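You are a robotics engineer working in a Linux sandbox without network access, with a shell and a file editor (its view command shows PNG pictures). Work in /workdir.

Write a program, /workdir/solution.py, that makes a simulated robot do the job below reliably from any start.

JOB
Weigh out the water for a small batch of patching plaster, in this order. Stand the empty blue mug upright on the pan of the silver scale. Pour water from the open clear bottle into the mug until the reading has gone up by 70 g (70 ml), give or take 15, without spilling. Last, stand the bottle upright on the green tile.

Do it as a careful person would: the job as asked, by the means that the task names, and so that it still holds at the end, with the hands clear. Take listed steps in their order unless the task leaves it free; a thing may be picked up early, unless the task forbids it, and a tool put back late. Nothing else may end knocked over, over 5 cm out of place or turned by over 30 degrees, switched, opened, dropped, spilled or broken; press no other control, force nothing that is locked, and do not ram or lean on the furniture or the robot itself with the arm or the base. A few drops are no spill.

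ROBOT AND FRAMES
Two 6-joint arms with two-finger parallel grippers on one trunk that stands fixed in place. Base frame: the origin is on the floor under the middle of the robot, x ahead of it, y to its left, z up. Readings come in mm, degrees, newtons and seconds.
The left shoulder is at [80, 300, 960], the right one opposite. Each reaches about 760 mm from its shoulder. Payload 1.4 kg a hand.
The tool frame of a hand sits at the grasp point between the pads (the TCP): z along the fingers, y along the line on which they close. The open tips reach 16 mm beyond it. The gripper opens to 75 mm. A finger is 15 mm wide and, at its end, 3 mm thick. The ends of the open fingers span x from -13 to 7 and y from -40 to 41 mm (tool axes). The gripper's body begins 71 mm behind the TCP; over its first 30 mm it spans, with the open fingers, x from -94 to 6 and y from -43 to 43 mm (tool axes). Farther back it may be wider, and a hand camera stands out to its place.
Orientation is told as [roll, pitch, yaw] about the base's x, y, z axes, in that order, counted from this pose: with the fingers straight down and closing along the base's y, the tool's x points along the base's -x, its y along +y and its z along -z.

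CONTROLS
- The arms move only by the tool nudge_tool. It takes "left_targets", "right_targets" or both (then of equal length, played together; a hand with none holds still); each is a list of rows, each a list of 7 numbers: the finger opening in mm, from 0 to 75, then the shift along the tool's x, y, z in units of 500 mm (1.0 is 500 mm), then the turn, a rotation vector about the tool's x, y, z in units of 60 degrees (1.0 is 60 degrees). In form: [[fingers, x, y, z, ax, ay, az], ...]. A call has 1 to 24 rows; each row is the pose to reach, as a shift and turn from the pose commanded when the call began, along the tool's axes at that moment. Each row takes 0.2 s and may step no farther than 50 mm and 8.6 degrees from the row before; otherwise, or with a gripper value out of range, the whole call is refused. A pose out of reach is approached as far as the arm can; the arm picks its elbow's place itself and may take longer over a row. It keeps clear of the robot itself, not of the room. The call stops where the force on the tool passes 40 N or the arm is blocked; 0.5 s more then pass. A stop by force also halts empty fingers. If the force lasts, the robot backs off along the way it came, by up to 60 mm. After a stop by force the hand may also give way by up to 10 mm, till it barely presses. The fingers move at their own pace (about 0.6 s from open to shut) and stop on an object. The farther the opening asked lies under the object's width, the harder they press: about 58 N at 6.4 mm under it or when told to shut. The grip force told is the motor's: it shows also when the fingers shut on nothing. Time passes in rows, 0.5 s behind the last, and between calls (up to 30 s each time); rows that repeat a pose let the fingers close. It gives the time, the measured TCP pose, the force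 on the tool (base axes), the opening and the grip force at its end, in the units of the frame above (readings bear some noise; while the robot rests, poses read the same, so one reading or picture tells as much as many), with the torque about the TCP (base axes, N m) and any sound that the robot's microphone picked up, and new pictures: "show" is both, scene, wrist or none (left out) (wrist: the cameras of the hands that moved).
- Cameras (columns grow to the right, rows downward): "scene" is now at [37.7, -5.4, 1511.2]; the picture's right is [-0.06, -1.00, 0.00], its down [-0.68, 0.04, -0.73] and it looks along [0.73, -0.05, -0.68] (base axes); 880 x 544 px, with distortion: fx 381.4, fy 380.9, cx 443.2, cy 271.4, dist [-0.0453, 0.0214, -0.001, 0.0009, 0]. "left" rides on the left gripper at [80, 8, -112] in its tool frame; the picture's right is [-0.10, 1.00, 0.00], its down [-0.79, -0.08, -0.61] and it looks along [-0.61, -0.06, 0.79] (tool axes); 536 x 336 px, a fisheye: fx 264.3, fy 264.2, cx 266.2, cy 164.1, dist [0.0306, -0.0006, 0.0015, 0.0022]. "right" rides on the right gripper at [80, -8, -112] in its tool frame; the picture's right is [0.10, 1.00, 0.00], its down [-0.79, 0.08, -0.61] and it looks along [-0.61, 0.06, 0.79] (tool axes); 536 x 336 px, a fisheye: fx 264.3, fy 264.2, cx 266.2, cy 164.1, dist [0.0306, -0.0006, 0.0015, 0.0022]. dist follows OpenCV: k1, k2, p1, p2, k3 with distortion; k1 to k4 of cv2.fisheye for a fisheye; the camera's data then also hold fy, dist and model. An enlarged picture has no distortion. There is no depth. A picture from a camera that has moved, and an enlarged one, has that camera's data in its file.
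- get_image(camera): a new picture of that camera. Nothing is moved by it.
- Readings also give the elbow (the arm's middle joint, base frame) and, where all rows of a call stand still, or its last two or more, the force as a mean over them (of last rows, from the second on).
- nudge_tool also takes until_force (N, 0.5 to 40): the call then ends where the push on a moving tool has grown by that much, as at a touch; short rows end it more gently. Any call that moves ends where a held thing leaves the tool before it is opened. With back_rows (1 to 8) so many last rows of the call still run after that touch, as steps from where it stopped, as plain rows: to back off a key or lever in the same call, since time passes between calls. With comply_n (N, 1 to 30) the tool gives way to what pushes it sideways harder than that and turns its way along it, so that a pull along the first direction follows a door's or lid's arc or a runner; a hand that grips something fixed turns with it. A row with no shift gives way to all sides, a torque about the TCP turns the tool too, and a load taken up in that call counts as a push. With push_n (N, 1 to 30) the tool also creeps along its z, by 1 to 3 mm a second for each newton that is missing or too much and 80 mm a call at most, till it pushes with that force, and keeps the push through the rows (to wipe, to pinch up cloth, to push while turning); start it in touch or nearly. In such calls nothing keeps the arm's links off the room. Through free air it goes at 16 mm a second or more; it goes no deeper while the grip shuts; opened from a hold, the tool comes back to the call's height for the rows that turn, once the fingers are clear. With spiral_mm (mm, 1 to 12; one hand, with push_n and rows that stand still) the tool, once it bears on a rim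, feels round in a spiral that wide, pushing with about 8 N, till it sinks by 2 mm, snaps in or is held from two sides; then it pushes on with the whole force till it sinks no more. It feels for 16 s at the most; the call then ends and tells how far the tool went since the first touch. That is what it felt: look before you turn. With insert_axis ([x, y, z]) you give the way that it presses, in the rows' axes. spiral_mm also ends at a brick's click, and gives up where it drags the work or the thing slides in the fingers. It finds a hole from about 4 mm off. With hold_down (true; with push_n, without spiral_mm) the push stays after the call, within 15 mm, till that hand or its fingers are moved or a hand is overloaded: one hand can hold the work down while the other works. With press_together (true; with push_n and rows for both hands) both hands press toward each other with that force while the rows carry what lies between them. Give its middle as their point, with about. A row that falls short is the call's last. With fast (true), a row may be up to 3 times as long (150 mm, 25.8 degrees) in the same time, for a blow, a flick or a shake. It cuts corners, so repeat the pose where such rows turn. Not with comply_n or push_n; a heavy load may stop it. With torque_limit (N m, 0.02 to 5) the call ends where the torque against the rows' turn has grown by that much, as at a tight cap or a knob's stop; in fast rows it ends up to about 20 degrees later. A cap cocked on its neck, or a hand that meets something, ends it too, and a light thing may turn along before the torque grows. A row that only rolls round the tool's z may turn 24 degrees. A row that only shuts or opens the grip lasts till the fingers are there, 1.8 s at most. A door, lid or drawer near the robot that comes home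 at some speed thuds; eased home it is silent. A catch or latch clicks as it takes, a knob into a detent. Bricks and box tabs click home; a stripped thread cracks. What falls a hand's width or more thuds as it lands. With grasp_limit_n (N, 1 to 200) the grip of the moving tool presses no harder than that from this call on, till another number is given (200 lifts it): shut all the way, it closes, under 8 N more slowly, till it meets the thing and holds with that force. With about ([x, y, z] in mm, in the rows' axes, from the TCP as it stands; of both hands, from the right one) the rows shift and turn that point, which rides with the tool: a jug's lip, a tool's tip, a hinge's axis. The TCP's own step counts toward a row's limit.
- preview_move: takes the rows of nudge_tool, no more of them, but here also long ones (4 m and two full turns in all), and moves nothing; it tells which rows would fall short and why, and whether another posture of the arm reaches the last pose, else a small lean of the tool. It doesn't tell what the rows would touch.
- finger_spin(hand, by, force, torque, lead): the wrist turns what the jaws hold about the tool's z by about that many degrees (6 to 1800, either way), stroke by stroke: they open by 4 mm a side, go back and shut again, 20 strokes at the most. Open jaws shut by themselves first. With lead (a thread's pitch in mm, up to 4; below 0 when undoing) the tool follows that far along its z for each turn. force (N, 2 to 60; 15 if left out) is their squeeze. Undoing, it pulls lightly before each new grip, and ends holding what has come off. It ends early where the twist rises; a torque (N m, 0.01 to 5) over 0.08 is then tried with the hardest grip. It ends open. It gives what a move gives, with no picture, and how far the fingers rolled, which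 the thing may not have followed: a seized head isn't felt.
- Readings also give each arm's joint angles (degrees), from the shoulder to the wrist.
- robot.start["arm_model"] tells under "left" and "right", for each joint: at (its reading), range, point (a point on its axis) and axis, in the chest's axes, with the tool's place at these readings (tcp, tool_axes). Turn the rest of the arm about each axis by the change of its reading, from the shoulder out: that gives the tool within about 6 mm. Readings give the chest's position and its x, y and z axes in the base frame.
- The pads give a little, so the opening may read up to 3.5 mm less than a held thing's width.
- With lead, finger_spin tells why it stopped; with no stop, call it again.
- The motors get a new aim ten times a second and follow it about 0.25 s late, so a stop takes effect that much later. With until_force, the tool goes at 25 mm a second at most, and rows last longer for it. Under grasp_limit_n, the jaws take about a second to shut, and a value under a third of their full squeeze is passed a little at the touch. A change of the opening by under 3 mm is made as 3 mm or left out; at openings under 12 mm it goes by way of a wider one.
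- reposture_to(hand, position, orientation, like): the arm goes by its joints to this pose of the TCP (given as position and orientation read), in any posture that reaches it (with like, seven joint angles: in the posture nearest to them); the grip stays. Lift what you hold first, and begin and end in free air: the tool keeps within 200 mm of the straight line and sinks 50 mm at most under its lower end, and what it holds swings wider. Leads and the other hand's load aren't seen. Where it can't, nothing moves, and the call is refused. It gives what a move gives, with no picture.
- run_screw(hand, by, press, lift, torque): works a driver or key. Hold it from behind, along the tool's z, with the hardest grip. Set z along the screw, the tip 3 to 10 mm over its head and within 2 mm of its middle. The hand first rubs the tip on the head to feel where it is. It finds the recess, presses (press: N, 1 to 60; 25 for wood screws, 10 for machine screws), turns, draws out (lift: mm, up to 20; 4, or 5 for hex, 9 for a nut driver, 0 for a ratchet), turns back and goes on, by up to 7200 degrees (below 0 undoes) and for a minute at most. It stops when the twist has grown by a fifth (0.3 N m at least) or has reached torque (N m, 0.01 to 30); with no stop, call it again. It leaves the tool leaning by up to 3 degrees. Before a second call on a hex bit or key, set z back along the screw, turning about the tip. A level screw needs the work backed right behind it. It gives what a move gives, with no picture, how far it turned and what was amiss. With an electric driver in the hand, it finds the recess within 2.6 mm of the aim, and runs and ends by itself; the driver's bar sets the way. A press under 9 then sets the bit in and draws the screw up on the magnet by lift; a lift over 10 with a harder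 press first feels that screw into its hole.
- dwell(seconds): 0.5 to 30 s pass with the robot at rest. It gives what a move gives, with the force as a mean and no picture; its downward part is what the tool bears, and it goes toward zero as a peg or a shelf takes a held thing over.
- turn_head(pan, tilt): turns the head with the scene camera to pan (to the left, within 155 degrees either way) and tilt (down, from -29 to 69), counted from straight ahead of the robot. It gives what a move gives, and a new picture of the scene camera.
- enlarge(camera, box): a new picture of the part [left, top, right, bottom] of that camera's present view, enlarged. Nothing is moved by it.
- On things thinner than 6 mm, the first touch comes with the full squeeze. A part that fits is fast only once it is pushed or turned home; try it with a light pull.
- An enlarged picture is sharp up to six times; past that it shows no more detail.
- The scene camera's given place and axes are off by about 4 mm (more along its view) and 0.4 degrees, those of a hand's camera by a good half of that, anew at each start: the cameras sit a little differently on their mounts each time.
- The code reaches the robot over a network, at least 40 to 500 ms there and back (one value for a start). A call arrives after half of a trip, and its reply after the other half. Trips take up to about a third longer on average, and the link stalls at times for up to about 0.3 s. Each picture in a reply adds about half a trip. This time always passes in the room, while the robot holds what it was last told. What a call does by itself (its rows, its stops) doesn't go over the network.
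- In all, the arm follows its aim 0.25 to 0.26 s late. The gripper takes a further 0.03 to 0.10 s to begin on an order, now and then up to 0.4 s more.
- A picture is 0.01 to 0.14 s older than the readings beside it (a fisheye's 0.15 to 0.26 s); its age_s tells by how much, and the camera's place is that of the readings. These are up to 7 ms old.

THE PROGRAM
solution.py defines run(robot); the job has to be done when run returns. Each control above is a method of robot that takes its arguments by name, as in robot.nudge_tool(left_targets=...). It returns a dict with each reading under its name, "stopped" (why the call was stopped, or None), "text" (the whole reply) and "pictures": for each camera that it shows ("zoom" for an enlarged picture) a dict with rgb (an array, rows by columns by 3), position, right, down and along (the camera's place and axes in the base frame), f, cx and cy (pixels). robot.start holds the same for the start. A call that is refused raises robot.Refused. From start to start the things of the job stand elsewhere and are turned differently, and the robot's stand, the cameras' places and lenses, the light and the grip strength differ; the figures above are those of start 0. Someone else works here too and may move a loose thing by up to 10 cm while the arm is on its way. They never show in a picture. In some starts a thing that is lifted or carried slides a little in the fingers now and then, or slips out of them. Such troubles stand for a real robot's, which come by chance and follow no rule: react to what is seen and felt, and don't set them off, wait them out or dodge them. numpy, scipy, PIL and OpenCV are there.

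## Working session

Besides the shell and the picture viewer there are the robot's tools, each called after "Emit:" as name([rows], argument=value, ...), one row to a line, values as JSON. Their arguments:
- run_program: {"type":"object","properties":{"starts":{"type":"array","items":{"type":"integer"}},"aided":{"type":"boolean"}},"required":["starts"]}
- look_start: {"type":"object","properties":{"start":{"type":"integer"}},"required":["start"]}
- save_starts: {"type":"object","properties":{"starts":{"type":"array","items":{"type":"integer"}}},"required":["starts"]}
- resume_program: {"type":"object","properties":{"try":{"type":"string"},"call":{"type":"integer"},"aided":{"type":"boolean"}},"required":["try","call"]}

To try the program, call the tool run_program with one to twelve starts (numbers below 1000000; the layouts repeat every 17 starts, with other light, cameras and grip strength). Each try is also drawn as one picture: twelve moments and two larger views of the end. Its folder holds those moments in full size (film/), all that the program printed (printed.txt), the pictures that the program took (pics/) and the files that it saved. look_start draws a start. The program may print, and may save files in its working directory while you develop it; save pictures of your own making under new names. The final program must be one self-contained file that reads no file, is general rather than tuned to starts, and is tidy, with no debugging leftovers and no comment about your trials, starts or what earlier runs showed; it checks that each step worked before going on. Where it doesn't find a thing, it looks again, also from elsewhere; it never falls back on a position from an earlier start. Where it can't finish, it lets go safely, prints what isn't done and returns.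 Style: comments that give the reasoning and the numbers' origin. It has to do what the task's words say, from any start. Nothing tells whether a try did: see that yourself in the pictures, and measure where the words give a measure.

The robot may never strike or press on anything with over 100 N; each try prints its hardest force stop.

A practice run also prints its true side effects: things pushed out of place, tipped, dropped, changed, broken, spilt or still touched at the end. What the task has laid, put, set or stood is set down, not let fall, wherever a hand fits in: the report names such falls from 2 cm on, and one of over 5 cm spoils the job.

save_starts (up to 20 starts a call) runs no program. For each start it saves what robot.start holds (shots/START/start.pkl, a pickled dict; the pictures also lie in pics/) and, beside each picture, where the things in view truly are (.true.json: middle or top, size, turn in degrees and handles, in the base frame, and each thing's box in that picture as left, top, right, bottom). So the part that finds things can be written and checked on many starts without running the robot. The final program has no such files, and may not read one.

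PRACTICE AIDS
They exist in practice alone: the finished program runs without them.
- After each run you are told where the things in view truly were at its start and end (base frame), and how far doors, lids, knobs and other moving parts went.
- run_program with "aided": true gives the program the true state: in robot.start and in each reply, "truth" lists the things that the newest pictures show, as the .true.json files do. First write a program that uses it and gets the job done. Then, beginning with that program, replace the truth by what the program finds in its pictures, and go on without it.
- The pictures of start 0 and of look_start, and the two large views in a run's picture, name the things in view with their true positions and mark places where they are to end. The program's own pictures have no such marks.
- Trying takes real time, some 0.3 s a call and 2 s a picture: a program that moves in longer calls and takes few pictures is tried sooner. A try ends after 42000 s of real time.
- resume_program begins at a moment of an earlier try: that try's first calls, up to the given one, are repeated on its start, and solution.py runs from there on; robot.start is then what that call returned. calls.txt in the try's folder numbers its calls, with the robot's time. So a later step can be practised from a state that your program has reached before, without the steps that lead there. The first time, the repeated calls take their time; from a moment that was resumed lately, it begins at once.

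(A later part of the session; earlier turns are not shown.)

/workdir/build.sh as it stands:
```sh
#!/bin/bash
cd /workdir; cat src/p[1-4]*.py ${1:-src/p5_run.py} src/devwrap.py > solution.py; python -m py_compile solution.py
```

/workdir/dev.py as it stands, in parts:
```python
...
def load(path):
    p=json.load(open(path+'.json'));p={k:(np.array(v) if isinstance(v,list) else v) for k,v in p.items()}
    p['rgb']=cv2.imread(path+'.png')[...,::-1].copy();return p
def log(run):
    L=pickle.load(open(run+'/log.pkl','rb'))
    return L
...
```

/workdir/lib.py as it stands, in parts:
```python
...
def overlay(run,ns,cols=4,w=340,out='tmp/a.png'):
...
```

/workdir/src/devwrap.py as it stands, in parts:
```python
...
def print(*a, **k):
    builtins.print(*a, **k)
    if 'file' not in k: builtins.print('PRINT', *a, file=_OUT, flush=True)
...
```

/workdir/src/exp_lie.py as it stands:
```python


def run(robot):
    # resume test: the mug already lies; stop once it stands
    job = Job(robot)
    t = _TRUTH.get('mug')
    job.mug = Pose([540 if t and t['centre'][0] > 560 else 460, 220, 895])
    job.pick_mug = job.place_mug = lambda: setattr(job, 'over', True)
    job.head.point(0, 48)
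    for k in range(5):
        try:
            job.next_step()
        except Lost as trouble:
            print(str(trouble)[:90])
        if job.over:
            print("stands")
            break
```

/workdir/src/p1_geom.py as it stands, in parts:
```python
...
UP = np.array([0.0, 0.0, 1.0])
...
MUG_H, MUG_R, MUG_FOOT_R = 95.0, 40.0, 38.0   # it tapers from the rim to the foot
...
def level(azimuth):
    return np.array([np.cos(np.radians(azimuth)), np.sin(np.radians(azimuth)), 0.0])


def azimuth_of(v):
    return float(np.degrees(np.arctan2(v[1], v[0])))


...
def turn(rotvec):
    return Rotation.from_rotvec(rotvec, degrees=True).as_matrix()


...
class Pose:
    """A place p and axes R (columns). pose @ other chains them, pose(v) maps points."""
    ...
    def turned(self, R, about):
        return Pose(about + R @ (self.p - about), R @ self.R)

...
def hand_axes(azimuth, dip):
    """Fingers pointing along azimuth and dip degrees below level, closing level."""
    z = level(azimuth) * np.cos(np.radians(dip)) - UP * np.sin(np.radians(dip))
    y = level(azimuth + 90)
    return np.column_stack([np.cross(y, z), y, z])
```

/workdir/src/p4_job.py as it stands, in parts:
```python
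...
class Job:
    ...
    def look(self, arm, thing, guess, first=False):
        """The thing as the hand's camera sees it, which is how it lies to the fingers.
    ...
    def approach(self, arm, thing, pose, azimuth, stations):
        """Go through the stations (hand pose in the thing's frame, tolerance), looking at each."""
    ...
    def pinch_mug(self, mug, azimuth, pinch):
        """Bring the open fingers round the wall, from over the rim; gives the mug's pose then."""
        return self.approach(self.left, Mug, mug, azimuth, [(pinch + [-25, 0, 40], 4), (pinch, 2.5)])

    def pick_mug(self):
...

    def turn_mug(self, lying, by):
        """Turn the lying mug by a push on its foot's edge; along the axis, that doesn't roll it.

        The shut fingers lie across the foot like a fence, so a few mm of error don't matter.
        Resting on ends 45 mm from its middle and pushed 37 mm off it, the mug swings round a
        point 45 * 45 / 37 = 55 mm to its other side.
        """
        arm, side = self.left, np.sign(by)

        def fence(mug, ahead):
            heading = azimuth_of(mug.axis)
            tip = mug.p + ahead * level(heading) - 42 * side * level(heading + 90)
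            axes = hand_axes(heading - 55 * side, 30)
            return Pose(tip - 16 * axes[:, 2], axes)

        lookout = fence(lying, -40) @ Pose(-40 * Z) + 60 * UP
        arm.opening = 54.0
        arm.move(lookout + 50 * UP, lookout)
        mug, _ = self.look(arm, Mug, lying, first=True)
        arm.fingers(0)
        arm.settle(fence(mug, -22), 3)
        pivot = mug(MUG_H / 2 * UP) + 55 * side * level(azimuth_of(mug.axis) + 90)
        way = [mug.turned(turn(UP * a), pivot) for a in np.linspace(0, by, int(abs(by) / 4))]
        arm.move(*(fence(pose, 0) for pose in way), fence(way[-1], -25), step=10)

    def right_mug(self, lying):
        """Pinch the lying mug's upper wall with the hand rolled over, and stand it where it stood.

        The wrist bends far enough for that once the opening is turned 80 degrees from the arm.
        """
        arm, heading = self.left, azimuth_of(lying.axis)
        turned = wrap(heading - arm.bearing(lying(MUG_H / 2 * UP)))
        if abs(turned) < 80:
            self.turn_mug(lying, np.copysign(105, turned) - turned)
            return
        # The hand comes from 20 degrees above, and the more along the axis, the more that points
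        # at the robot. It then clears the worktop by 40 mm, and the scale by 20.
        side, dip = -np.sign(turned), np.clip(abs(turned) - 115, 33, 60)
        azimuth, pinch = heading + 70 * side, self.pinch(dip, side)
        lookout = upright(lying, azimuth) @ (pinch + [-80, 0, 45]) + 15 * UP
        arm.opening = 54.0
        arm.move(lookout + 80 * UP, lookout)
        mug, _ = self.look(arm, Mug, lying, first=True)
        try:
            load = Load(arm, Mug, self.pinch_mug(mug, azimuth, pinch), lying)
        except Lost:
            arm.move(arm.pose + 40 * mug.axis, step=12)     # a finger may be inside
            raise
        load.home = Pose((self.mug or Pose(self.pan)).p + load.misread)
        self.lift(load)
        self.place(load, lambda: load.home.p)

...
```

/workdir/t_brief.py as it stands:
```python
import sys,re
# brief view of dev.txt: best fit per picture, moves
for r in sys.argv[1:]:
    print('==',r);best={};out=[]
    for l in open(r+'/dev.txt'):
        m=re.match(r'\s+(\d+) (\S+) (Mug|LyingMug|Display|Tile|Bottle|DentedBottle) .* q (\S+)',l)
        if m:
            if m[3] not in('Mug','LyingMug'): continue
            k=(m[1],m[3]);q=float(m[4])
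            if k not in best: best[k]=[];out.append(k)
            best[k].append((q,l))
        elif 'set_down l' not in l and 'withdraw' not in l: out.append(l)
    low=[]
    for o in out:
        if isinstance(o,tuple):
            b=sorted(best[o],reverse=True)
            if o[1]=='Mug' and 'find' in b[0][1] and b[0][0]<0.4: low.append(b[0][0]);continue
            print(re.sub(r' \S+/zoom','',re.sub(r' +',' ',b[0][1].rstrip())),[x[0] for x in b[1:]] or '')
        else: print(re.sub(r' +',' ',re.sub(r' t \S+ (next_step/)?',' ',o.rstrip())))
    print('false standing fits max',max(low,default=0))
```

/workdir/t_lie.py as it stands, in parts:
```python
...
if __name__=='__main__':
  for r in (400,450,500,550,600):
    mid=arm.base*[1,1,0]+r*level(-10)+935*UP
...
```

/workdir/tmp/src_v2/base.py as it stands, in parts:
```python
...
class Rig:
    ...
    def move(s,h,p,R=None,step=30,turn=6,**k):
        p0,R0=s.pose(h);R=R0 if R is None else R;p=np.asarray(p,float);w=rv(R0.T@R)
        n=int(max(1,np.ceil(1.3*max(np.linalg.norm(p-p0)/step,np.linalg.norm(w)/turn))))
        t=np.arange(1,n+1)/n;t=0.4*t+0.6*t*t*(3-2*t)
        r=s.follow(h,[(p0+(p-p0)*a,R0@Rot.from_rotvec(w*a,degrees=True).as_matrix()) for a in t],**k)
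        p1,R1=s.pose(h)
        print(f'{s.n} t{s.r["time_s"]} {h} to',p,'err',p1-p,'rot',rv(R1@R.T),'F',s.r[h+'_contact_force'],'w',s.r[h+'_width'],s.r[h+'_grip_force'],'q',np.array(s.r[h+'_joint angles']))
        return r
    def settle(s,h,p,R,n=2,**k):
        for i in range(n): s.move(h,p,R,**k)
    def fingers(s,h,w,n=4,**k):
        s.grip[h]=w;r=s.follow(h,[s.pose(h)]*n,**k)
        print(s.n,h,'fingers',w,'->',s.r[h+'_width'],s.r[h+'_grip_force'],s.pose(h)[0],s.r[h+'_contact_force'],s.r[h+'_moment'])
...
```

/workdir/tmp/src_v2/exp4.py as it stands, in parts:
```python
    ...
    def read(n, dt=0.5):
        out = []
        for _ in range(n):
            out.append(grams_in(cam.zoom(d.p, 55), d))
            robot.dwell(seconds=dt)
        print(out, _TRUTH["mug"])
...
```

```bash
cd /workdir && ls runs | tail -22; python t_brief.py runs/027_* | cut -c1-190 | head -70; cat dev.py | head -40
```

```text
023_start405
023_start406
023_start407
023_start408
023_start409
023_start410
023_start411
024_start412
024_start413
024_start414
024_start415
024_start416
024_start417
024_start418
024_start419
024_start420
024_start421
024_start422
024_start423
025_start416
026_start300
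027_start300
== runs/027_start300
 26 LyingMug [608.2 269.4 921.8] axis [45.6 34.6] tilt 88.5 q 0.93 err [ 13.3 8.3 -11.4] truetilt (89, -53.0) [0.55, 0.54, 0.29, 0.28, 0.27, 0.2, 0.2, 0.2, 0.19, 0.18, 0.17]
27 right_mug/turn_mug/move l 21 [ 554.5 228.9 1015.6] F [1.5 0.1 2. ] w 54.1 0.1 q [104. 6. 79. -6.]
 28 Mug [598.8 255.9 910. ] axis [44.9 35.2] tilt 95.3 q 0.63 err [ 3.2 -4.7 -28.8] truetilt (89, -53.0) 
29 right_mug/turn_mug/fingers l 5 [ 554.7 228.3 1013.8] F [-1.4 0.2 1.3] w 0.0 41.2 q [104. 6. 79. -6.]
30 right_mug/turn_mug/settle/move l 10 [592.5 212. 919.1] F [0.1 0.3 1.4] w 0.0 41.0 q [107. -12. 81. -5.]
31 right_mug/turn_mug/move l 24 [682.4 255.8 920.6] F [-12.4 2. 0. ] w 0.0 40.8 q [ 68. 10. 122. 22.]
32 right_mug/turn_mug/move l 14 [685.5 274.3 925.6] F [ 7.2 -0.8 0.9] w 0.0 41.0 q [ 32. 43. 141. 45.]
33 stand_by/fingers l 5 [684.8 270.9 920.3] F [-2. 0.1 0.8] w 40.1 0.1 q [ 32. 44. 140. 45.]
 60 LyingMug [601.3 307.1 922.4] axis [48.9 29.8] tilt 88.6 q 0.92 err [ 13. 7.9 -10.8] truetilt (89, -59.0) [0.51, 0.35, 0.28, 0.27, 0.27, 0.22, 0.22, 0.21, 0.21, 0.2, 0.17]
61 right_mug/turn_mug/move l 20 [ 541.7 270. 1016.9] F [1.1 0.6 2.2] w 54.1 0.2 q [105. 10. 68. -14.]
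 62 Mug [590.9 290.9 910.9] axis [48.1 30.5] tilt 95.9 q 0.63 err [ 2. -7.7 -28.3] truetilt (89, -59.0) 
63 right_mug/turn_mug/fingers l 5 [ 541.9 270.1 1014.8] F [ 0.3 -0.8 2.6] w 0.0 39.1 q [106. 8. 68. -14.]
64 right_mug/turn_mug/settle/move l 10 [581.1 248.1 920.9] F [-0.8 1.3 1.7] w 0.0 38.5 q [109. -10. 70. -12.]
65 right_mug/turn_mug/move l 24 [692.5 323.2 925.6] F [12.2 -1.8 2.6] w 0.0 38.7 q [ 32. 40. 139. 43.]
66 right_mug/turn_mug/move l 2 [688.7 318. 921.6] F [4.9 1. 1.5] w 0.0 39.0 q [ 34. 40. 140. 44.]
67 stand_by/fingers l 5 [688.7 309.2 921.3] F [ 3.3 -1.1 1.4] w 39.8 0.0 q [ 34. 41. 140. 45.]
 93 LyingMug [595.8 333.4 922.5] axis [47. 32.8] tilt 88.7 q 0.91 err [ 12.8 8.5 -10.7] truetilt (89, -55.0) [0.51, 0.35, 0.26, 0.24, 0.24, 0.23, 0.23, 0.21, 0.2, 0.19, 0.18]
94 right_mug/turn_mug/move l 19 [ 539.8 291.8 1018.7] F [0.8 0.4 2.1] w 54.1 0.0 q [106. 8. 68. -13.]
 95 Mug [586.6 316.4 910.8] axis [46.2 33.4] tilt 95.9 q 0.59 err [ 2.9 -7.9 -28.4] truetilt (89, -55.0) 
96 right_mug/turn_mug/fingers l 5 [ 539.8 291.6 1017.8] F [-0.1 1. 1.6] w 0.0 40.2 q [106. 8. 68. -13.]
97 right_mug/turn_mug/settle/move l 10 [580. 273.9 920.2] F [-0.3 0.9 2.5] w 0.0 40.4 q [110. -12. 72. -12.]
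98 right_mug/turn_mug/move l 24 [681.4 348.3 910. ] F [14.2 -1.4 1. ] w 0.0 40.1 q [ 31. 45. 140. 44.]
99 right_mug/turn_mug/move l 1 [684.6 345. 919.4] F [3.1 1. 1.8] w 0.0 40.4 q [ 30. 44. 140. 45.]
100 stand_by/fingers l 5 [683. 341.1 920. ] F [-2.6 1.6 -0.2] w 39.8 0.1 q [ 33. 43. 140. 45.]
 126 LyingMug [593.5 356.1 921.9] axis [44.3 36.3] tilt 88.7 q 0.91 err [ 11.9 8.9 -11.4] truetilt (89, -51.0) [0.91, 0.52, 0.48, 0.33, 0.26, 0.24, 0.23, 0.2, 0.19, 0.18, 0.18]
127 right_mug/turn_mug/move l 18 [ 538.1 311.3 1013.2] F [1. 0.8 1.6] w 54.1 0.1 q [107. 8. 70. -11.]
 128 Mug [585.5 338.3 911.3] axis [43.5 36.8] tilt 95.9 q 0.61 err [ 3.3 -8.5 -28.1] truetilt (89, -51.0) 
129 right_mug/turn_mug/fingers l 5 [ 538.2 311.4 1011.8] F [1.5 1. 1.7] w 0.0 41.0 q [108. 7. 70. -11.]
130 right_mug/turn_mug/settle/move l 9 [582.9 294.2 922.3] F [0.5 0.9 2.4] w 0.0 40.6 q [110. -11. 73. -10.]
131 right_mug/turn_mug/settle/move l 1 [583.5 295.1 920. ] F [0.5 0.8 1.6] w 0.0 40.9 q [110. -12. 74. -10.]
132 right_mug/turn_mug/move l 24 [668.6 344.9 919.5] F [-10.9 0.9 -0.2] w 0.0 40.9 q [ 77. 4. 118. 18.]
133 right_mug/turn_mug/move l 17 [677.1 370.8 916.7] F [-11.3 2.3 -1.5] w 0.0 40.2 q [ 32. 45. 140. 45.]
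134 stand_by/fingers l 5 [679.6 367.3 919.7] F [-0.1 0.1 0.6] w 39.8 0.0 q [ 32. 44. 140. 46.]
 160 LyingMug [588.7 391.7 922. ] axis [45.9 34.3] tilt 88.7 q 0.97 err [ 11.9 9.2 -11.3] truetilt (89, -53.0) [0.51, 0.34, 0.3, 0.29, 0.27, 0.23, 0.22, 0.2, 0.18, 0.17, 0.15]
161 right_mug/turn_mug/move l 17 [ 532.6 348.7 1020. ] F [0.3 0.7 2.1] w 54.1 0.1 q [105. 11. 63. -17.]
 162 Mug [581.2 371.1 912.2] axis [45. 35.] tilt 95.9 q 0.63 err [ 3.7 -10.8 -27. ] truetilt (89, -53.0) 
163 right_mug/turn_mug/fingers l 5 [ 532.6 348.4 1019.7] F [-0.1 -0.6 1.6] w 0.0 38.9 q [105. 11. 63. -17.]
164 right_mug/turn_mug/settle/move l 10 [578.1 327.8 919.2] F [-1.4 -0.1 1.4] w 0.0 38.7 q [109. -9. 67. -14.]
165 right_mug/turn_mug/move l 24 [677.6 419. 921.3] F [6.3 0.5 2.7] w 0.0 39.2 q [ 33. 41. 140. 43.]
166 right_mug/turn_mug/move l 2 [672.9 408. 920.8] F [ 1.3 0.1 -0.4] w 0.0 38.8 q [ 34. 43. 140. 44.]
false standing fits max 0.25
import json,cv2,numpy as np,pickle
def load(path):
    p=json.load(open(path+'.json'));p={k:(np.array(v) if isinstance(v,list) else v) for k,v in p.items()}
    p['rgb']=cv2.imread(path+'.png')[...,::-1].copy();return p
def log(run):
    L=pickle.load(open(run+'/log.pkl','rb'))
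    return L
def pic_of(l):
    p=dict(next(iter(l['pics'].values())));p['rgb']=cv2.imdecode(p['rgb'],1);return p
def sheet(ims,cols,w,out='tmp/a.png',labels=None):
    o=[]
    for i,im in enumerate(ims):
        s=w/im.shape[1];im=cv2.resize(np.ascontiguousarray(im).astype(np.uint8),(w,int(im.shape[0]*s)),interpolation=cv2.INTER_AREA if s<1 else cv2.INTER_CUBIC)
        if labels: cv2.putText(im,str(labels[i]),(3,12),0,0.42,(0,0,0),3);cv2.putText(im,str(labels[i]),(3,12),0,0.42,(255,255,0),1)
        o.append(im)
    rows=[]
    for i in range(0,len(o),cols):
        r=o[i:i+cols];h=max(x.shape[0] for x in r);r=[np.pad(x,((0,h-x.shape[0]),(0,0),(0,0))) for x in r]
        r+=[np.zeros((h,w,3),np.uint8)]*(cols-len(r));rows.append(np.hstack(r))
    cv2.imwrite(out,np.vstack(rows)[...,::-1])
def draw(pic,thing,pose,k=2,crop=None):
    im=cv2.resize(pic.data['rgb'],None,fx=k,fy=k,interpolation=cv2.INTER_CUBIC)
    r=thing.edges(pose.inverse()(pic.eye))
    for q in (pic.project(pose(r[:,:3]))+.5)*k-.5: cv2.circle(im,tuple((np.clip(q,-1e4,1e4)*16).round().astype(int)),16,(255,0,0),-1,cv2.LINE_AA,4)
    if crop:
        h=int(crop*pic.pixels_per_mm(pose(thing.middle))*k);c=(pic.project(pose(thing.middle))*k).astype(int);c=np.clip(c,0,im.shape[1::-1])
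        im=np.pad(im,((h,h),(h,h),(0,0)))[c[1]:c[1]+2*h,c[0]:c[0]+2*h]
    return im
```

```bash
cd /workdir && ls runs/027_start300 runs/027_start300/film | head -40; python - <<'E'
from lib import *
L=log('runs/027_start300')
for n in (26,28,30,31,32,60,62):
    t=L[n-1]['truth']['mug'];print(n,{k:t[k] for k in t if k!='box'})
overlay(L,[26,28,60,62],cols=4,w=400)
E
```

```text
runs/027_start300:
calls.txt
dev.txt
film
film.png
log.pkl
pics
printed.txt
solution.py

runs/027_start300/film:
00_37s.png
01_46s.png
02_58s.png
03_82s.png
04_98s.png
05_123s.png
06_142s.png
07_167s.png
08_184s.png
09_201s.png
10_230s.png
11_255s.png
26 {'name': 'mug', 'centre': [645.0, 278.0, 926.0], 'size': [116.0, 78.0, 95.0], 'yaw': -53.0, 'tilt': 89, 'foot_top_z': [864.0, 987.0], 'handles': [[680.0, 244.0, 902.0]]}
28 {'name': 'mug', 'centre': [645.0, 278.0, 926.0], 'size': [116.0, 78.0, 95.0], 'yaw': -53.0, 'tilt': 89, 'foot_top_z': [864.0, 987.0], 'handles': [[680.0, 244.0, 902.0]]}
30 {'name': 'mug', 'centre': [645.0, 278.0, 926.0], 'size': [116.0, 78.0, 95.0], 'yaw': -53.0, 'tilt': 89, 'foot_top_z': [864.0, 987.0], 'handles': [[680.0, 244.0, 902.0]]}
31 {'name': 'mug', 'centre': [656.0, 294.0, 926.0], 'size': [116.0, 78.0, 95.0], 'yaw': -46.0, 'tilt': 89, 'foot_top_z': [864.0, 987.0], 'handles': [[695.0, 265.0, 902.0]]}
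32 {'name': 'mug', 'centre': [657.0, 300.0, 927.0], 'size': [116.0, 78.0, 95.0], 'yaw': -48.0, 'tilt': 89, 'foot_top_z': [868.0, 986.0], 'handles': [[696.0, 268.0, 906.0]]}
60 {'name': 'mug', 'centre': [640.0, 311.0, 926.0], 'size': [116.0, 78.0, 95.0], 'yaw': -59.0, 'tilt': 89, 'foot_top_z': [864.0, 987.0], 'handles': [[672.0, 274.0, 902.0]]}
62 {'name': 'mug', 'centre': [640.0, 311.0, 926.0], 'size': [116.0, 78.0, 95.0], 'yaw': -59.0, 'tilt': 89, 'foot_top_z': [864.0, 987.0], 'handles': [[672.0, 274.0, 902.0]]}
```

View /workdir/tmp/a.png

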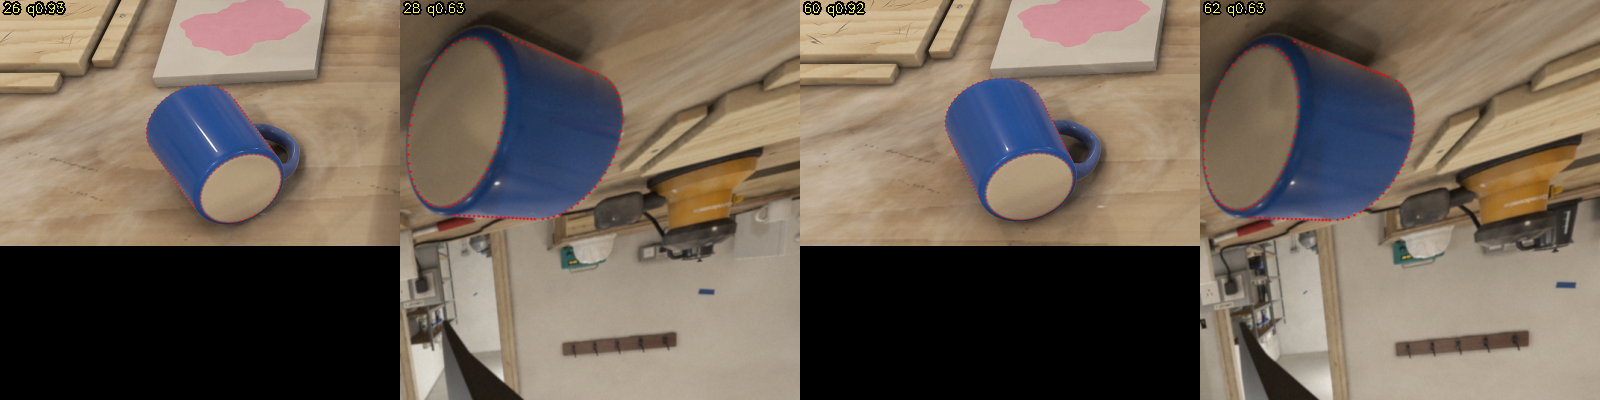

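```bash
cd /workdir && sed -i 's/for r in (400,450,500,550,600)/for r in (350,450,550,580,610,640)/' t_lie.py && python t_lie.py; python - <<'E'
import json,glob,numpy as np
for n in range(17):
    T=json.load(open(glob.glob(f'/workdir/shots/{n}/pics/*scene*.true.json')[0]))
    T=T if isinstance(T,list) else T.get('things',T)
    d={t['name']:t for t in T}
    m=np.array(d['mug']['centre']);p=np.array(d['tint scale pan'].get('top',d['tint scale pan'].get('centre')))
    print(n,'mug',m[:2],'r %.0f'%np.hypot(*(m[:2]-[80,300])),'pan',p[:2],'r %.0f'%np.hypot(*(p[:2]-[80,300])))
E
```

```text
350: 0:-  15:-  30:-  45:-  60:-  75:-1/30/30  90:-1/30/35  105:-1/30/35  120:-1/30/35  135:-1/30/35  150:-1/10/40  165:-1/10/60  180:-  
450: 0:-  15:-  30:-  45:-  60:-  75:-1/30/35  90:-1/30/35  105:-1/30/35  120:-1/30/35  135:-1/30/35  150:-1/10/35  165:-1/10/50  180:1/10/60  
550: 0:-  15:-  30:-  45:-  60:-  75:-1/20/35  90:-1/30/35  105:-1/30/35  120:-1/30/35  135:-1/30/35  150:-1/15/35  165:-1/10/40  180:1/10/60  
580: 0:-  15:-  30:-  45:-  60:-  75:-1/15/35  90:-1/30/35  105:-1/30/35  120:-1/30/35  135:-1/30/35  150:-1/15/35  165:-1/10/40  180:1/10/60  
610: 0:-  15:-  30:-  45:-  60:-  75:-1/10/30  90:-1/30/35  105:-1/30/35  120:-1/30/35  135:-1/30/35  150:-1/15/35  165:-1/10/40  180:1/10/60  
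640: 0:-  15:-  30:-  45:-  60:-  75:-1/10/25  90:-1/20/35  105:-1/30/35  120:-1/30/35  135:-1/30/35  150:-1/15/35  165:-1/10/35  180:1/10/50  
[(0, -1, 30, 35, array([276.6,  19.1,  50. ,  85.9]))]
[]
0 mug [505. 241.] r 429 pan [584.  50.] r 563
1 mug [540. 207.] r 469 pan [638.   0.] r 634
2 mug [533. 178.] r 469 pan [638. -85.] r 678
3 mug [403. 272.] r 324 pan [538.  47.] r 523
4 mug [556. 229.] r 481 pan [638.  14.] r 627
5 mug [552. 299.] r 472 pan [573.   0.] r 577
6 mug [576. 235.] r 500 pan [585.   0.] r 587
7 mug [586. 342.] r 508 pan [576.  50.] r 555
8 mug [443. 170.] r 386 pan [544.   0.] r 553
9 mug [545. 260.] r 467 pan [638. 112.] r 589
10 mug [564. 266.] r 485 pan [538.   0.] r 548
11 mug [577. 213.] r 505 pan [667.  50.] r 638
12 mug [491. 394.] r 422 pan [538. 102.] r 499
13 mug [567. 166.] r 505 pan [590.   0.] r 592
14 mug [476. 274.] r 397 pan [488.   6.] r 503
15 mug [543. 261.] r 465 pan [667.  50.] r 638
16 mug [524. 227.] r 450 pan [593.  50.] r 571
```

```bash
cd /workdir && python - <<'E'
s=open('src/p4_job.py').read()
a=s.index('    def turn_mug(');b=s.index('    def right_mug(')
s=s[:a]+'''    def turn_mug(self, lying, by):
        """Turn the lying mug with the shut fingers: its foot is pushed aside, round its rim."""
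        arm, side = self.left, np.sign(by)

        def pusher(mug, gap):
            heading = azimuth_of(mug.axis)
            axes = hand_axes(heading - 55 * side, 40)       # the camera then clears the scale
            tip = mug(18 * UP) + side * (MUG_FOOT_R + gap) * level(heading + 90)
            return Pose(tip - 16 * axes[:, 2], axes)

        lookout = pusher(lying, 50) + 50 * UP
        arm.opening = 54.0
        arm.move(lookout + 60 * UP, lookout)
        mug, _ = self.look(arm, Mug, lying, first=True)
        arm.fingers(0)
        arm.settle(pusher(mug, 20), 3)
        way = [mug.turned(turn(UP * angle), mug((MUG_H - 10) * UP))
               for angle in np.linspace(0, by, int(abs(by) / 4))]
        arm.move(*(pusher(pose, 0) for pose in way), pusher(way[-1], 25), step=10)

'''+s[b:]
s=s.replace('''        return self.approach(self.left, Mug, mug, azimuth, [(pinch + [-25, 0, 40], 4), (pinch, 2.5)])
''','''        stations = [(pinch + [-25, 0, 40], 4), (pinch, 2.5)]
        return self.approach(self.left, Mug, mug, azimuth, stations)
''')
open('src/p4_job.py','w').write(s)
E
./build.sh src/exp_lie.py
```

```text
(no output)
```

Emit:
resume_program(try="020_start300", call=29, aided=true)

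```text
start 300: the program ran to its end; ended at 170 s after 125 calls; force stops 0; side effects: none; picture: runs/028_start300/film.png
truly, at the start (base frame, mm): mug middle [577.0, 213.0, 942.0], turned -21.0 degrees; tint scale pan top [667.0, 50.0, 913.0], turned -90.0 degrees; water bottle middle [718.0, -226.0, 991.0], turned 132.0 degrees; wall tile middle [513.0, -147.0, 899.0], turned 90.0 degrees; water bottle cap middle [629.0, -250.0, 901.0], turned -90.0 degrees; small mixing paddle middle [626.0, -400.0, 908.0], turned -90.0 degrees; tint scale tare button middle [563.0, -5.0, 914.0], slid to -0.0 (shut 0.0, open 2.0); tint scale middle [649.0, 50.0, 904.0], turned -90.0 degrees; right worktop cabinet top drawer middle [744.0, -520.0, 774.0], slid to 0.0 (shut 0.0, open 439.0); middle worktop cabinet drawer middle [744.0, 85.0, 774.0], slid to 0.0 (shut 0.0, open 439.0); proud black screw middle [820.0, -260.0, 948.0], slid to 0.0 (shut 0.0, open 21.0)
truly, at the end (base frame, mm): mug middle [548.0, 185.0, 942.0], turned -9.0 degrees; tint scale pan top [667.0, 50.0, 913.0], turned -90.0 degrees; water bottle middle [718.0, -226.0, 991.0], turned 132.0 degrees; wall tile middle [513.0, -147.0, 899.0], turned 90.0 degrees; small mixing paddle middle [626.0, -400.0, 908.0], turned -90.0 degrees
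truly, parts that move: tint scale tare button slides from 0 (shut) to 2 (open) mm: -0 at the start, -0 to -0 on the way, -0 at the end; right worktop cabinet top drawer slides from 0 (shut) to 439 (open) mm: 0 at the start, 0 to 0 on the way, 0 at the end; middle worktop cabinet drawer slides from 0 (shut) to 439 (open) mm: 0 at the start, 0 to 0 on the way, 0 at the end; proud black screw slides from 0 (shut) to 21 (open) mm: 0 at the start, 0 to 0 on the way, 0 at the end; left worktop cabinet top drawer slides from 0 (shut) to 439 (open) mm: 0 at the start, 0 to 0 on the way, 0 at the end
stands
```

```bash
cd /workdir && python t_brief.py runs/028_* | cut -c1-170 | head -70
```

```text
== runs/028_start300
 26 LyingMug [608.1 269.4 921.8] axis [45.6 34.6] tilt 88.5 q 0.92 err [ 13.2 8.2 -11.4] truetilt (89, -53.0) [0.54, 0.53, 0.3, 0.26, 0.24, 0.23, 0.22, 0.21, 0.2, 0.18, 0
27 right_mug/turn_mug/move l 18 [556.6 356.4 989.5] F [2.3 0.7 2.3] w 54.1 0.1 q [ 91. 24. 68. -20.]
 28 Mug [611.4 249.9 924.1] axis [43.5 36.9] tilt 95.7 q 0.66 err [ 14.6 -9.3 -15. ] truetilt (89, -53.0) 
29 right_mug/turn_mug/fingers l 5 [556.5 356.3 989.1] F [0. 1. 2.2] w 0.0 41.4 q [ 91. 24. 68. -20.]
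30 right_mug/turn_mug/settle/move l 7 [574.8 307. 932.5] F [-0.4 1. 2.3] w 0.0 40.9 q [ 99. 9. 75. -13.]
31 right_mug/turn_mug/move l 22 [614.5 213.9 926.6] F [ 4.1 -1.1 0.8] w 0.0 40.8 q [ 31. 68. 136. 63.]
32 stand_by/fingers l 5 [612.7 214.2 922.2] F [ 1.3 0. -1.1] w 40.1 0.2 q [ 32. 67. 136. 63.]
 !! 34 None ['left hand out of reach, approached as far as the arm can: row 7 (row 7: joint 4 at its end (1 is at the shoulder); short by 8.0 mm and 0.0 degrees)']
 58 LyingMug [690.7 208.9 924. ] axis [-1.4 57.1] tilt 85.9 q 0.45 err [ 7.5 9.4 -7. ] truetilt (89, -2.0) [0.44, 0.4, 0.34, 0.33, 0.25, 0.21, 0.21, 0.19, 0.19, 0.13, 0.1
59 right_mug/move l 23 [ 603.1 339.8 1008.9] F [-0.1 -0.2 2.3] w 54.1 0.0 q [93. -7. 42. 74.]
 60 Mug [687.1 197.3 927.1] axis [ 3.3 56.9] tilt 95.6 q 0.90 err [ 7.8 -2.4 -11.8] truetilt (89, -2.0) 
61 right_mug/pinch_mug/approach/settle/move l 9 [681.4 331.5 950. ] F [-7. -2.3 1.1] w 54.1 0.1 q [63. -1. 36. 84.]
62 right_mug/pinch_mug/approach/settle/move l 2 [687.8 325.5 959.5] F [-4.6 -1.1 1.2] w 54.1 0.1 q [59. 2. 36. 84.]
 63 Mug [693.9 203.9 933.8] axis [ 3. 57.] tilt 94.6 q 0.90 err [14.3 4.3 -4.3] truetilt (89, -2.0) 
64 right_mug/pinch_mug/approach/settle/move l 1 [689.9 328.3 966.7] F [-9.7 -3.2 -0.3] w 54.1 0.1 q [56. 5. 36. 83.]
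 65 Mug [692.9 205.2 934. ] axis [ 2.6 57.1] tilt 94.5 q 0.93 err [13.1 5.6 -4.1] truetilt (89, -2.0) 
66 right_mug/pinch_mug/approach/settle/move l 4 [713.9 294.6 965. ] F [-2.4 0.3 1.2] w 54.1 0.0 q [51. 4. 41. 86.]
67 right_mug/pinch_mug/approach/settle/move l 1 [711.8 289.1 958.8] F [4.2 2. 0.6] w 54.1 0.1 q [54. 0. 41. 87.]
68 right_mug/pinch_mug/approach/settle/move l 1 [711.2 288.6 958.4] F [ 9.1 3. -0.8] w 54.1 0.1 q [54. 1. 41. 87.]
69 right_mug/pinch_mug/approach/settle/move l 1 [711.2 289.7 958.3] F [-2.3 -0.2 -1.7] w 54.1 0.1 q [54. 1. 41. 87.]
 70 Mug [693.6 206.4 932.2] axis [ 2.8 57.1] tilt 94.2 q 0.99 err [13.9 6.8 -5.6] truetilt (89, -2.0) 
71 right_mug/pinch_mug/approach/settle/move l 1 [711. 289.9 957.8] F [-0.6 -0.7 -1.3] w 54.1 0.1 q [53. 2. 41. 86.]
72 right_mug/pinch_mug/approach/settle/move l 1 [711.4 290.2 959.6] F [-6.2 -1.6 -2. ] w 54.1 0.0 q [53. 2. 41. 86.]
 73 Mug [694.1 206.9 932.9] axis [ 2.7 57.1] tilt 94.1 q 0.99 err [14.3 7.3 -4.9] truetilt (89, -2.0) 
74 right_mug/lift/fingers l 5 [710.8 290. 961.4] F [4.9 1.5 0.4] w 9.2 52.6 q [52. 3. 41. 85.]
75 right_mug/lift/bear l 5 [708.9 288.6 962.6] F [ 0.8 0.4 -0.3] w 9.2 53.3 q [58. -7. 40. 85.]
76 right_mug/lift/move l 4 [711.1 290.9 965.5] F [11.1 2.8 -5.5] w 9.2 52.9 q [55. -0. 42. 84.]
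 77 Mug [697.7 207.4 932.8] axis [ 1.5 57.3] tilt 90.6 q 0.95 err [13.1 7.4 -4. ] truetilt (86, 2.0) 
 78 Mug [697.7 207.6 932.2] axis [ 1.3 57.3] tilt 90.3 q 0.94 err [13. 7.6 -4.4] truetilt (86, 2.0) 
79 right_mug/place/settle/move l 22 [ 706.4 205.3 1024.5] F [ 3. -0.7 -1.8] w 8.8 52.8 q [16. 46. 79. 20.]
 !! 79 None ['left hand out of reach, approached as far as the arm can: row 16 (row 16: the arm is stretched; short by 4.0 mm and 2.0 degrees)']
80 right_mug/place/settle/move l 7 [ 690.4 172.5 1025. ] F [ 3.6 -0.3 -2.3] w 8.8 52.4 q [22. 46. 93. 3.]
81 right_mug/place/settle/move l 1 [ 689.7 170.1 1018.8] F [10.6 -0.8 0. ] w 8.8 53.4 q [44. 31. 93. 3.]
 82 Mug [701.3 202.4 937.6] axis [-4. 1.8] tilt 4.4 q 0.93 err [37. -7.8 20. ] truetilt 6 
83 right_mug/place/move l 11 [ 539. 160.7 1049.7] F [ 2. 0.7 -3.4] w 8.2 52.9 q [88. 25. 97. 4.]
 84 Mug [547.4 197.3 963.3] axis [-1.4 -0.9] tilt 1.7 q 0.96 err [24.2 -5.4 24.8] truetilt 6 
 85 Mug [546.3 197.6 962.7] axis [-1. -0.9] tilt 1.3 q 0.94 err [21.4 -4.1 18.2] truetilt 6 
86 right_mug/place/move l 2 [ 531.8 178. 1049. ] F [ 2.3 0.2 -1. ] w 8.2 53.2 q [90. 26. 95. 4.]
 87 Mug [540.5 212.8 964.7] axis [-0.8 0.2] tilt 0.8 q 0.94 err [ 4.8 2.3 -17.8] truetilt 7 
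88 right_mug/place/settle/move l 4 [ 526. 167.8 1015.8] F [-4. 2. -4.8] w 8.2 53.2 q [98. 19. 96. 4.]
89 right_mug/place/settle/move l 2 [ 528.5 177.3 1004.5] F [ 0.6 -0.3 0.2] w 8.2 52.9 q [100. 17. 95. 4.]
90 right_mug/place/settle/move l 1 [532.8 185.3 997.4] F [-4. 0.6 -3.8] w 8.2 52.7 q [100. 17. 94. 3.]
91 right_mug/place/settle/move l 1 [ 540.6 188.4 1008.2] F [ 1.4 -0.5 -2.4] w 8.2 52.6 q [97. 18. 94. 2.]
 92 Mug [548.9 223.5 924. ] axis [-0.3 -0.1] tilt 0.3 q 0.95 err [ 5.6 2.8 -16.5] truetilt 6 
93 right_mug/place/settle/move l 1 [ 538.6 185.4 1007.6] F [ 1.1 -0.5 -4.2] w 8.2 52.5 q [97. 18. 94. 2.]
94 right_mug/place/settle/move l 1 [ 536. 181.9 1007. ] F [ 1.7 0.3 -4. ] w 8.2 53.3 q [97. 19. 94. 3.]
 95 Mug [543.4 217.2 923.2] axis [ 0.3 -0.5] tilt 0.6 q 0.93 err [ 4.6 0.9 -16.3] truetilt 6 
113 right_mug/place/set_down/bear l 3 [522.5 154.4 966.8] F [-0.6 0.1 -3.2] w 7.8 53.3 q [105. 11. 96. 5.]
114 right_mug/place/set_down/fingers l 5 [526.7 153.9 974.1] F [ 0.9 -0.3 -2.1] w 39.8 0.0 q [104. 11. 96. 5.]
 122 Mug [536.8 191.8 889.2] axis [0.1 0.1] tilt 0.2 q 0.95 err [ 7.7 3.9 -5.3] truetilt 0 
PRINT stands
false standing fits max 0.2
```

View /workdir/runs/028_start300/film.png

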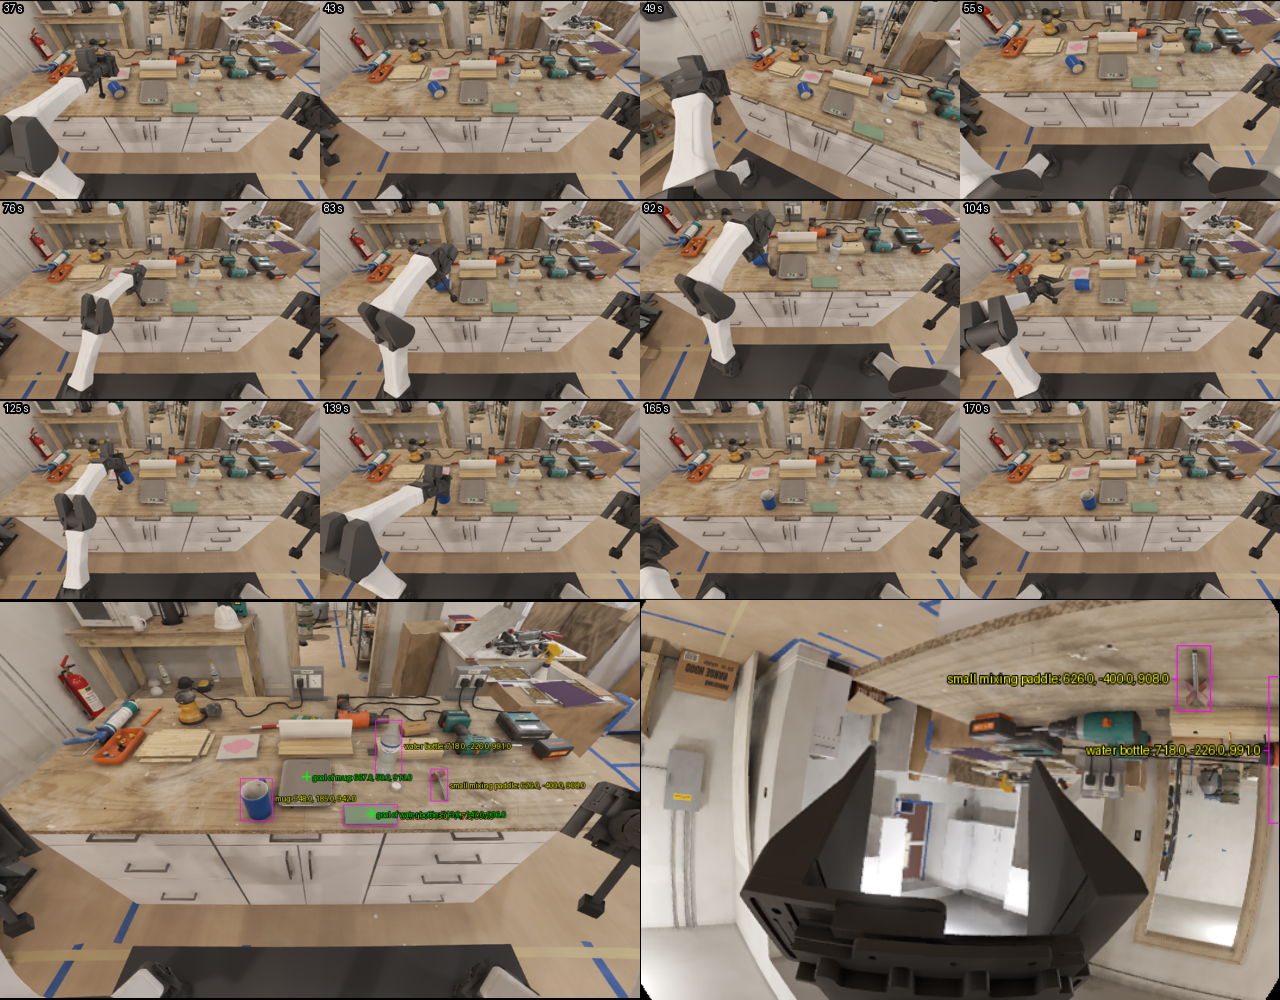

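```bash
cd /workdir; python - <<'E'
from lib import *
L=log('runs/028_start300');M=log('runs/025_start416')
ns=[l['n'] for l in M if any(f[0]=='LyingMug' for f in l.get('fits',[]))]
print(ns)
overlay(L+M,[58,60,len(L)+ns[0]],cols=3,w=500)
for f in L[57]['fits']: print(f[1],azimuth_of(f[2][:,2]),f[3])
E
```

```text
[26]
[606.6 243.7 922.2] 9.19336099749488 0.1941747572815534
[598.3 236.4 928.3] 12.842858560462266 0.18811881188118812
[690.7 208.9 924. ] 91.3757234069776 0.45121951219512196
[691.1 209.1 923.6] 91.47740985305481 0.43902439024390244
[694.3 207.1 920.9] 88.1813817105666 0.4024390243902439
[706.7 237.5 925.6] 130.85518284789322 0.13043478260869565
[754.7 264.4 925.5] -173.54662396630567 0.20652173913043478
[726.7 266.8 926. ] -157.50590253045942 0.11956521739130435
[697.  300.2 920.2] -94.09935794557614 0.32608695652173914
[697.5 300.9 919.8] -93.67710154620877 0.33695652173913043
[689.1 302.3 927.1] -88.62085116933913 0.25
[622.8 267.2 926.9] -37.93497685156246 0.2073170731707317
```

View /workdir/tmp/a.png

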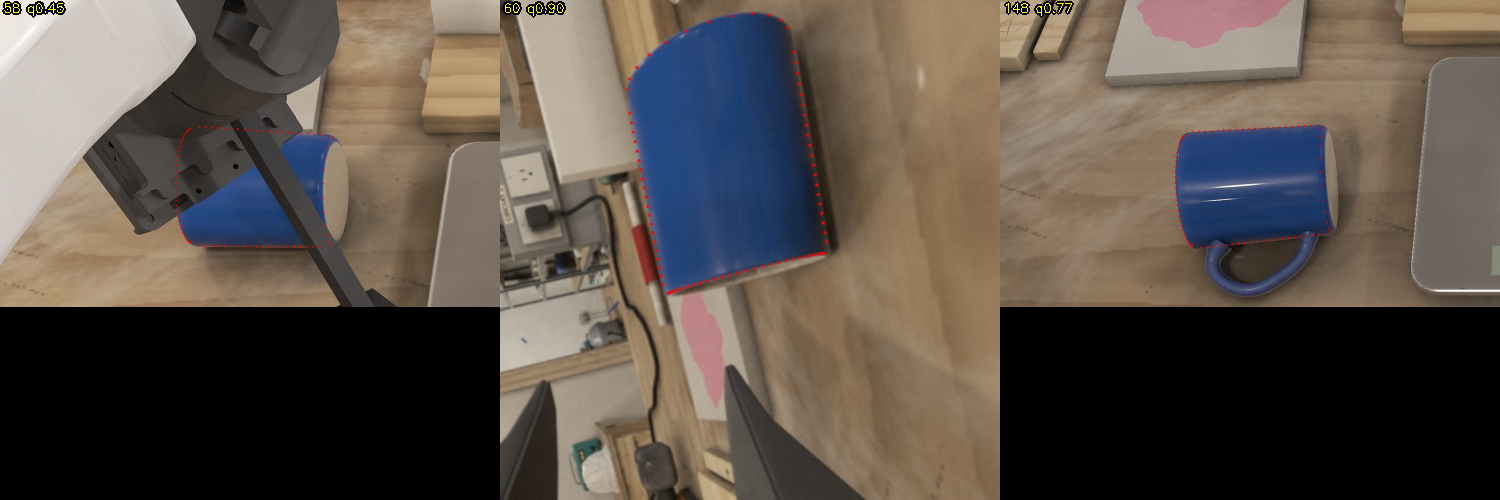

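```bash
cd /workdir && python - <<'E'
from lib import *
L=log('runs/028_start300')
for n in (33,34,35,79): 
    l=L[n-1];print(n,l['name'],l['tag'],l['t'],[k for k in l['read'] if not k.startswith(('left_','right_'))]);print('\n'.join(x for x in l['read']['text'].split('\n') if not x.startswith(('right_','chest','head')))[:900] if n in (34,79) else '')
E
grep -c '!!' runs/02[0-3]_*/dev.txt | tr '\n' ' '; grep -h '!!' runs/02[0-3]_*/dev.txt runs/016_*/dev.txt | cut -c1-260 | head; grep -n withdraw runs/028_start300/dev.txt | cut -c1-200; python -c "
import pickle;s=pickle.load(open('shots/100/start.pkl','rb'));print(s['arm_model']['left']['range'],s['arm_model']['left']['at'])"
```

```text
33 nudge_tool next_step/stand_by/withdraw/move 79.4 ['stopped', 'text', 'time_s', "left joints allow a turn about the tool's z of", 'chest position', 'chest axes', 'head pan, tilt', 'truth']

34 nudge_tool next_step/stand_by/withdraw/move 81.4 ['stopped', 'text', 'time_s', 'left hand out of reach, approached as far as the arm can', "left joints allow a turn about the tool's z of", 'chest position', 'chest axes', 'head pan, tilt', 'truth']
time_s: 81.4
left_position: [508.7, 230.8, 1086.9]
left_orientation: [-0.4, -49.6, 53.3]
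left_contact_force: [3.4, -0.5, 1.3]
left_moment: [-0.04, -0.01, -0.05]
left_width: 40.1
left_grip_force: 0.1
left_joint angles: [20.7, 35.3, 0.0, 39.3, 87.1, 136.9, 65.8]
left_elbow: [220.8, 238.9, 1175.0]
left hand out of reach, approached as far as the arm can: row 7 (row 7: joint 4 at its end (1 is at the shoulder); short by 8.0 mm and 0.0 degrees)
left joints allow a turn about the tool's z of: [0.0, -50.0]
35 enlarge next_step/find/inspect/zoom 81.4 ['stopped', 'text', '11.27 times; it has an f, cx and cy of its own', 'truth']

79 nudge_tool next_step/right_mug/place/settle/move 125.0 ['stopped', 'text', 'time_s', 'left hand out of reach, approached as far as the arm can', "left joints allow a turn about the tool's z of", 'chest position', 'chest axes', 'head pan, tilt', 'truth']
time_s: 125.0
left_position: [706.4, 205.3, 1024.5]
left_orientation: [-34.4, -47.8, 25.3]
left_contact_force: [3.0, -0.7, -1.8]
left_moment: [-0.14, -0.04, -0.02]
left_width: 8.8
left_grip_force: 52.8
left_joint angles: [4.3, 62.2, 0.0, 16.1, 46.0, 79.1, 19.7]
left_elbow: [313.0, 281.0, 1082.9]
left hand out of reach, approached as far as the arm can: row 16 (row 16: the arm is stretched; short by 4.0 mm and 2.0 degrees)
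left joints allow a turn about the tool's z of: [140.0, -100.0]
runs/020_start300/dev.txt:1 runs/020_start301/dev.txt:0 runs/021_start157/dev.txt:0 runs/021_start204/dev.txt:0 runs/021_start205/dev.txt:0 runs/021_start206/dev.txt:0 runs/021_start300/dev.txt:0 runs/021_start301/dev.txt:0 runs/021_start304/dev.txt:0 runs/021_start308/dev.txt:0 runs/022_start157/dev.txt:1 runs/022_start204/dev.txt:0 runs/022_start205/dev.txt:0 runs/022_start206/dev.txt:0 runs/022_start300/dev.txt:0 runs/022_start301/dev.txt:2 runs/022_start304/dev.txt:0 runs/022_start308/dev.txt:0 runs/023_start400/dev.txt:0 runs/023_start401/dev.txt:0 runs/023_start402/dev.txt:0 runs/023_start403/dev.txt:0 runs/023_start404/dev.txt:0 runs/023_start405/dev.txt:0 runs/023_start406/dev.txt:0 runs/023_start407/dev.txt:0 runs/023_start408/dev.txt:0 runs/023_start409/dev.txt:0 runs/023_start410/dev.txt:0 runs/023_start411/dev.txt:0   !! 26 stopped in row 5 (left hand): the held thing left the tool; the commanded pose is now the measured one []
  !! 24 stopped in row 6 (left hand): the held thing left the tool; the commanded pose is now the measured one []
  !! 22 stopped in row 4 (left hand): the held thing left the tool; the commanded pose is now the measured one []
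  !! 53 stopped in row 1 (left hand): the held thing left the tool; the commanded pose is now the measured one []
  !! 26 stopped in row 5 (left hand): the held thing left the tool; the commanded pose is now the measured one []
39:33 t 79.4 next_step/stand_by/withdraw/move l 6 [589.5 217.2 964.7] F [ 2.6 -0.7 -0.9] w 40.1 0.1 q [ 34.  74. 136.  63.]
40:34 t 81.4 next_step/stand_by/withdraw/move l 23 [ 508.7  230.8 1086.9] F [ 3.4 -0.5  1.3] w 40.1 0.1 q [ 39.  87. 137.  66.]
131:115 t 159.7 next_step/right_mug/place/withdraw/move l 6 [ 535.8  176.5 1020.6] F [ 0.  -1.2 -2.2] w 39.8 0.1 q [95. 20. 94.  2.]
132:116 t 164.7 next_step/right_mug/place/withdraw/move l 22 [ 224.7  485.9 1042.5] F [ 1.6 -2.4  1.8] w 39.8 0.0 q [133.  37.  84.  -3.]
133:117 t 166.4 next_step/stand_by/withdraw/move l 6 [ 233.1  508.3 1081.8] F [ 0.5 -2.6 -5.1] w 39.8 0.0 q [121.  40.  82.  -5.]
134:118 t 168.0 next_step/stand_by/withdraw/move l 5 [ 273.6  532.  1102.6] F [-2.8 -1.1 -3.8] w 39.8 0.1 q [110.  41.  86.  -3.]
[[-148.0, 173.0], [-88.0, 118.0], [0.0, 0.0], [2.0, 175.0], [-88.0, 88.0], [2.0, 178.0], [-118.0, 118.0]] [-0.34, 7.76, 0.0, 118.3, 53.66, 89.89, -0.24]
```

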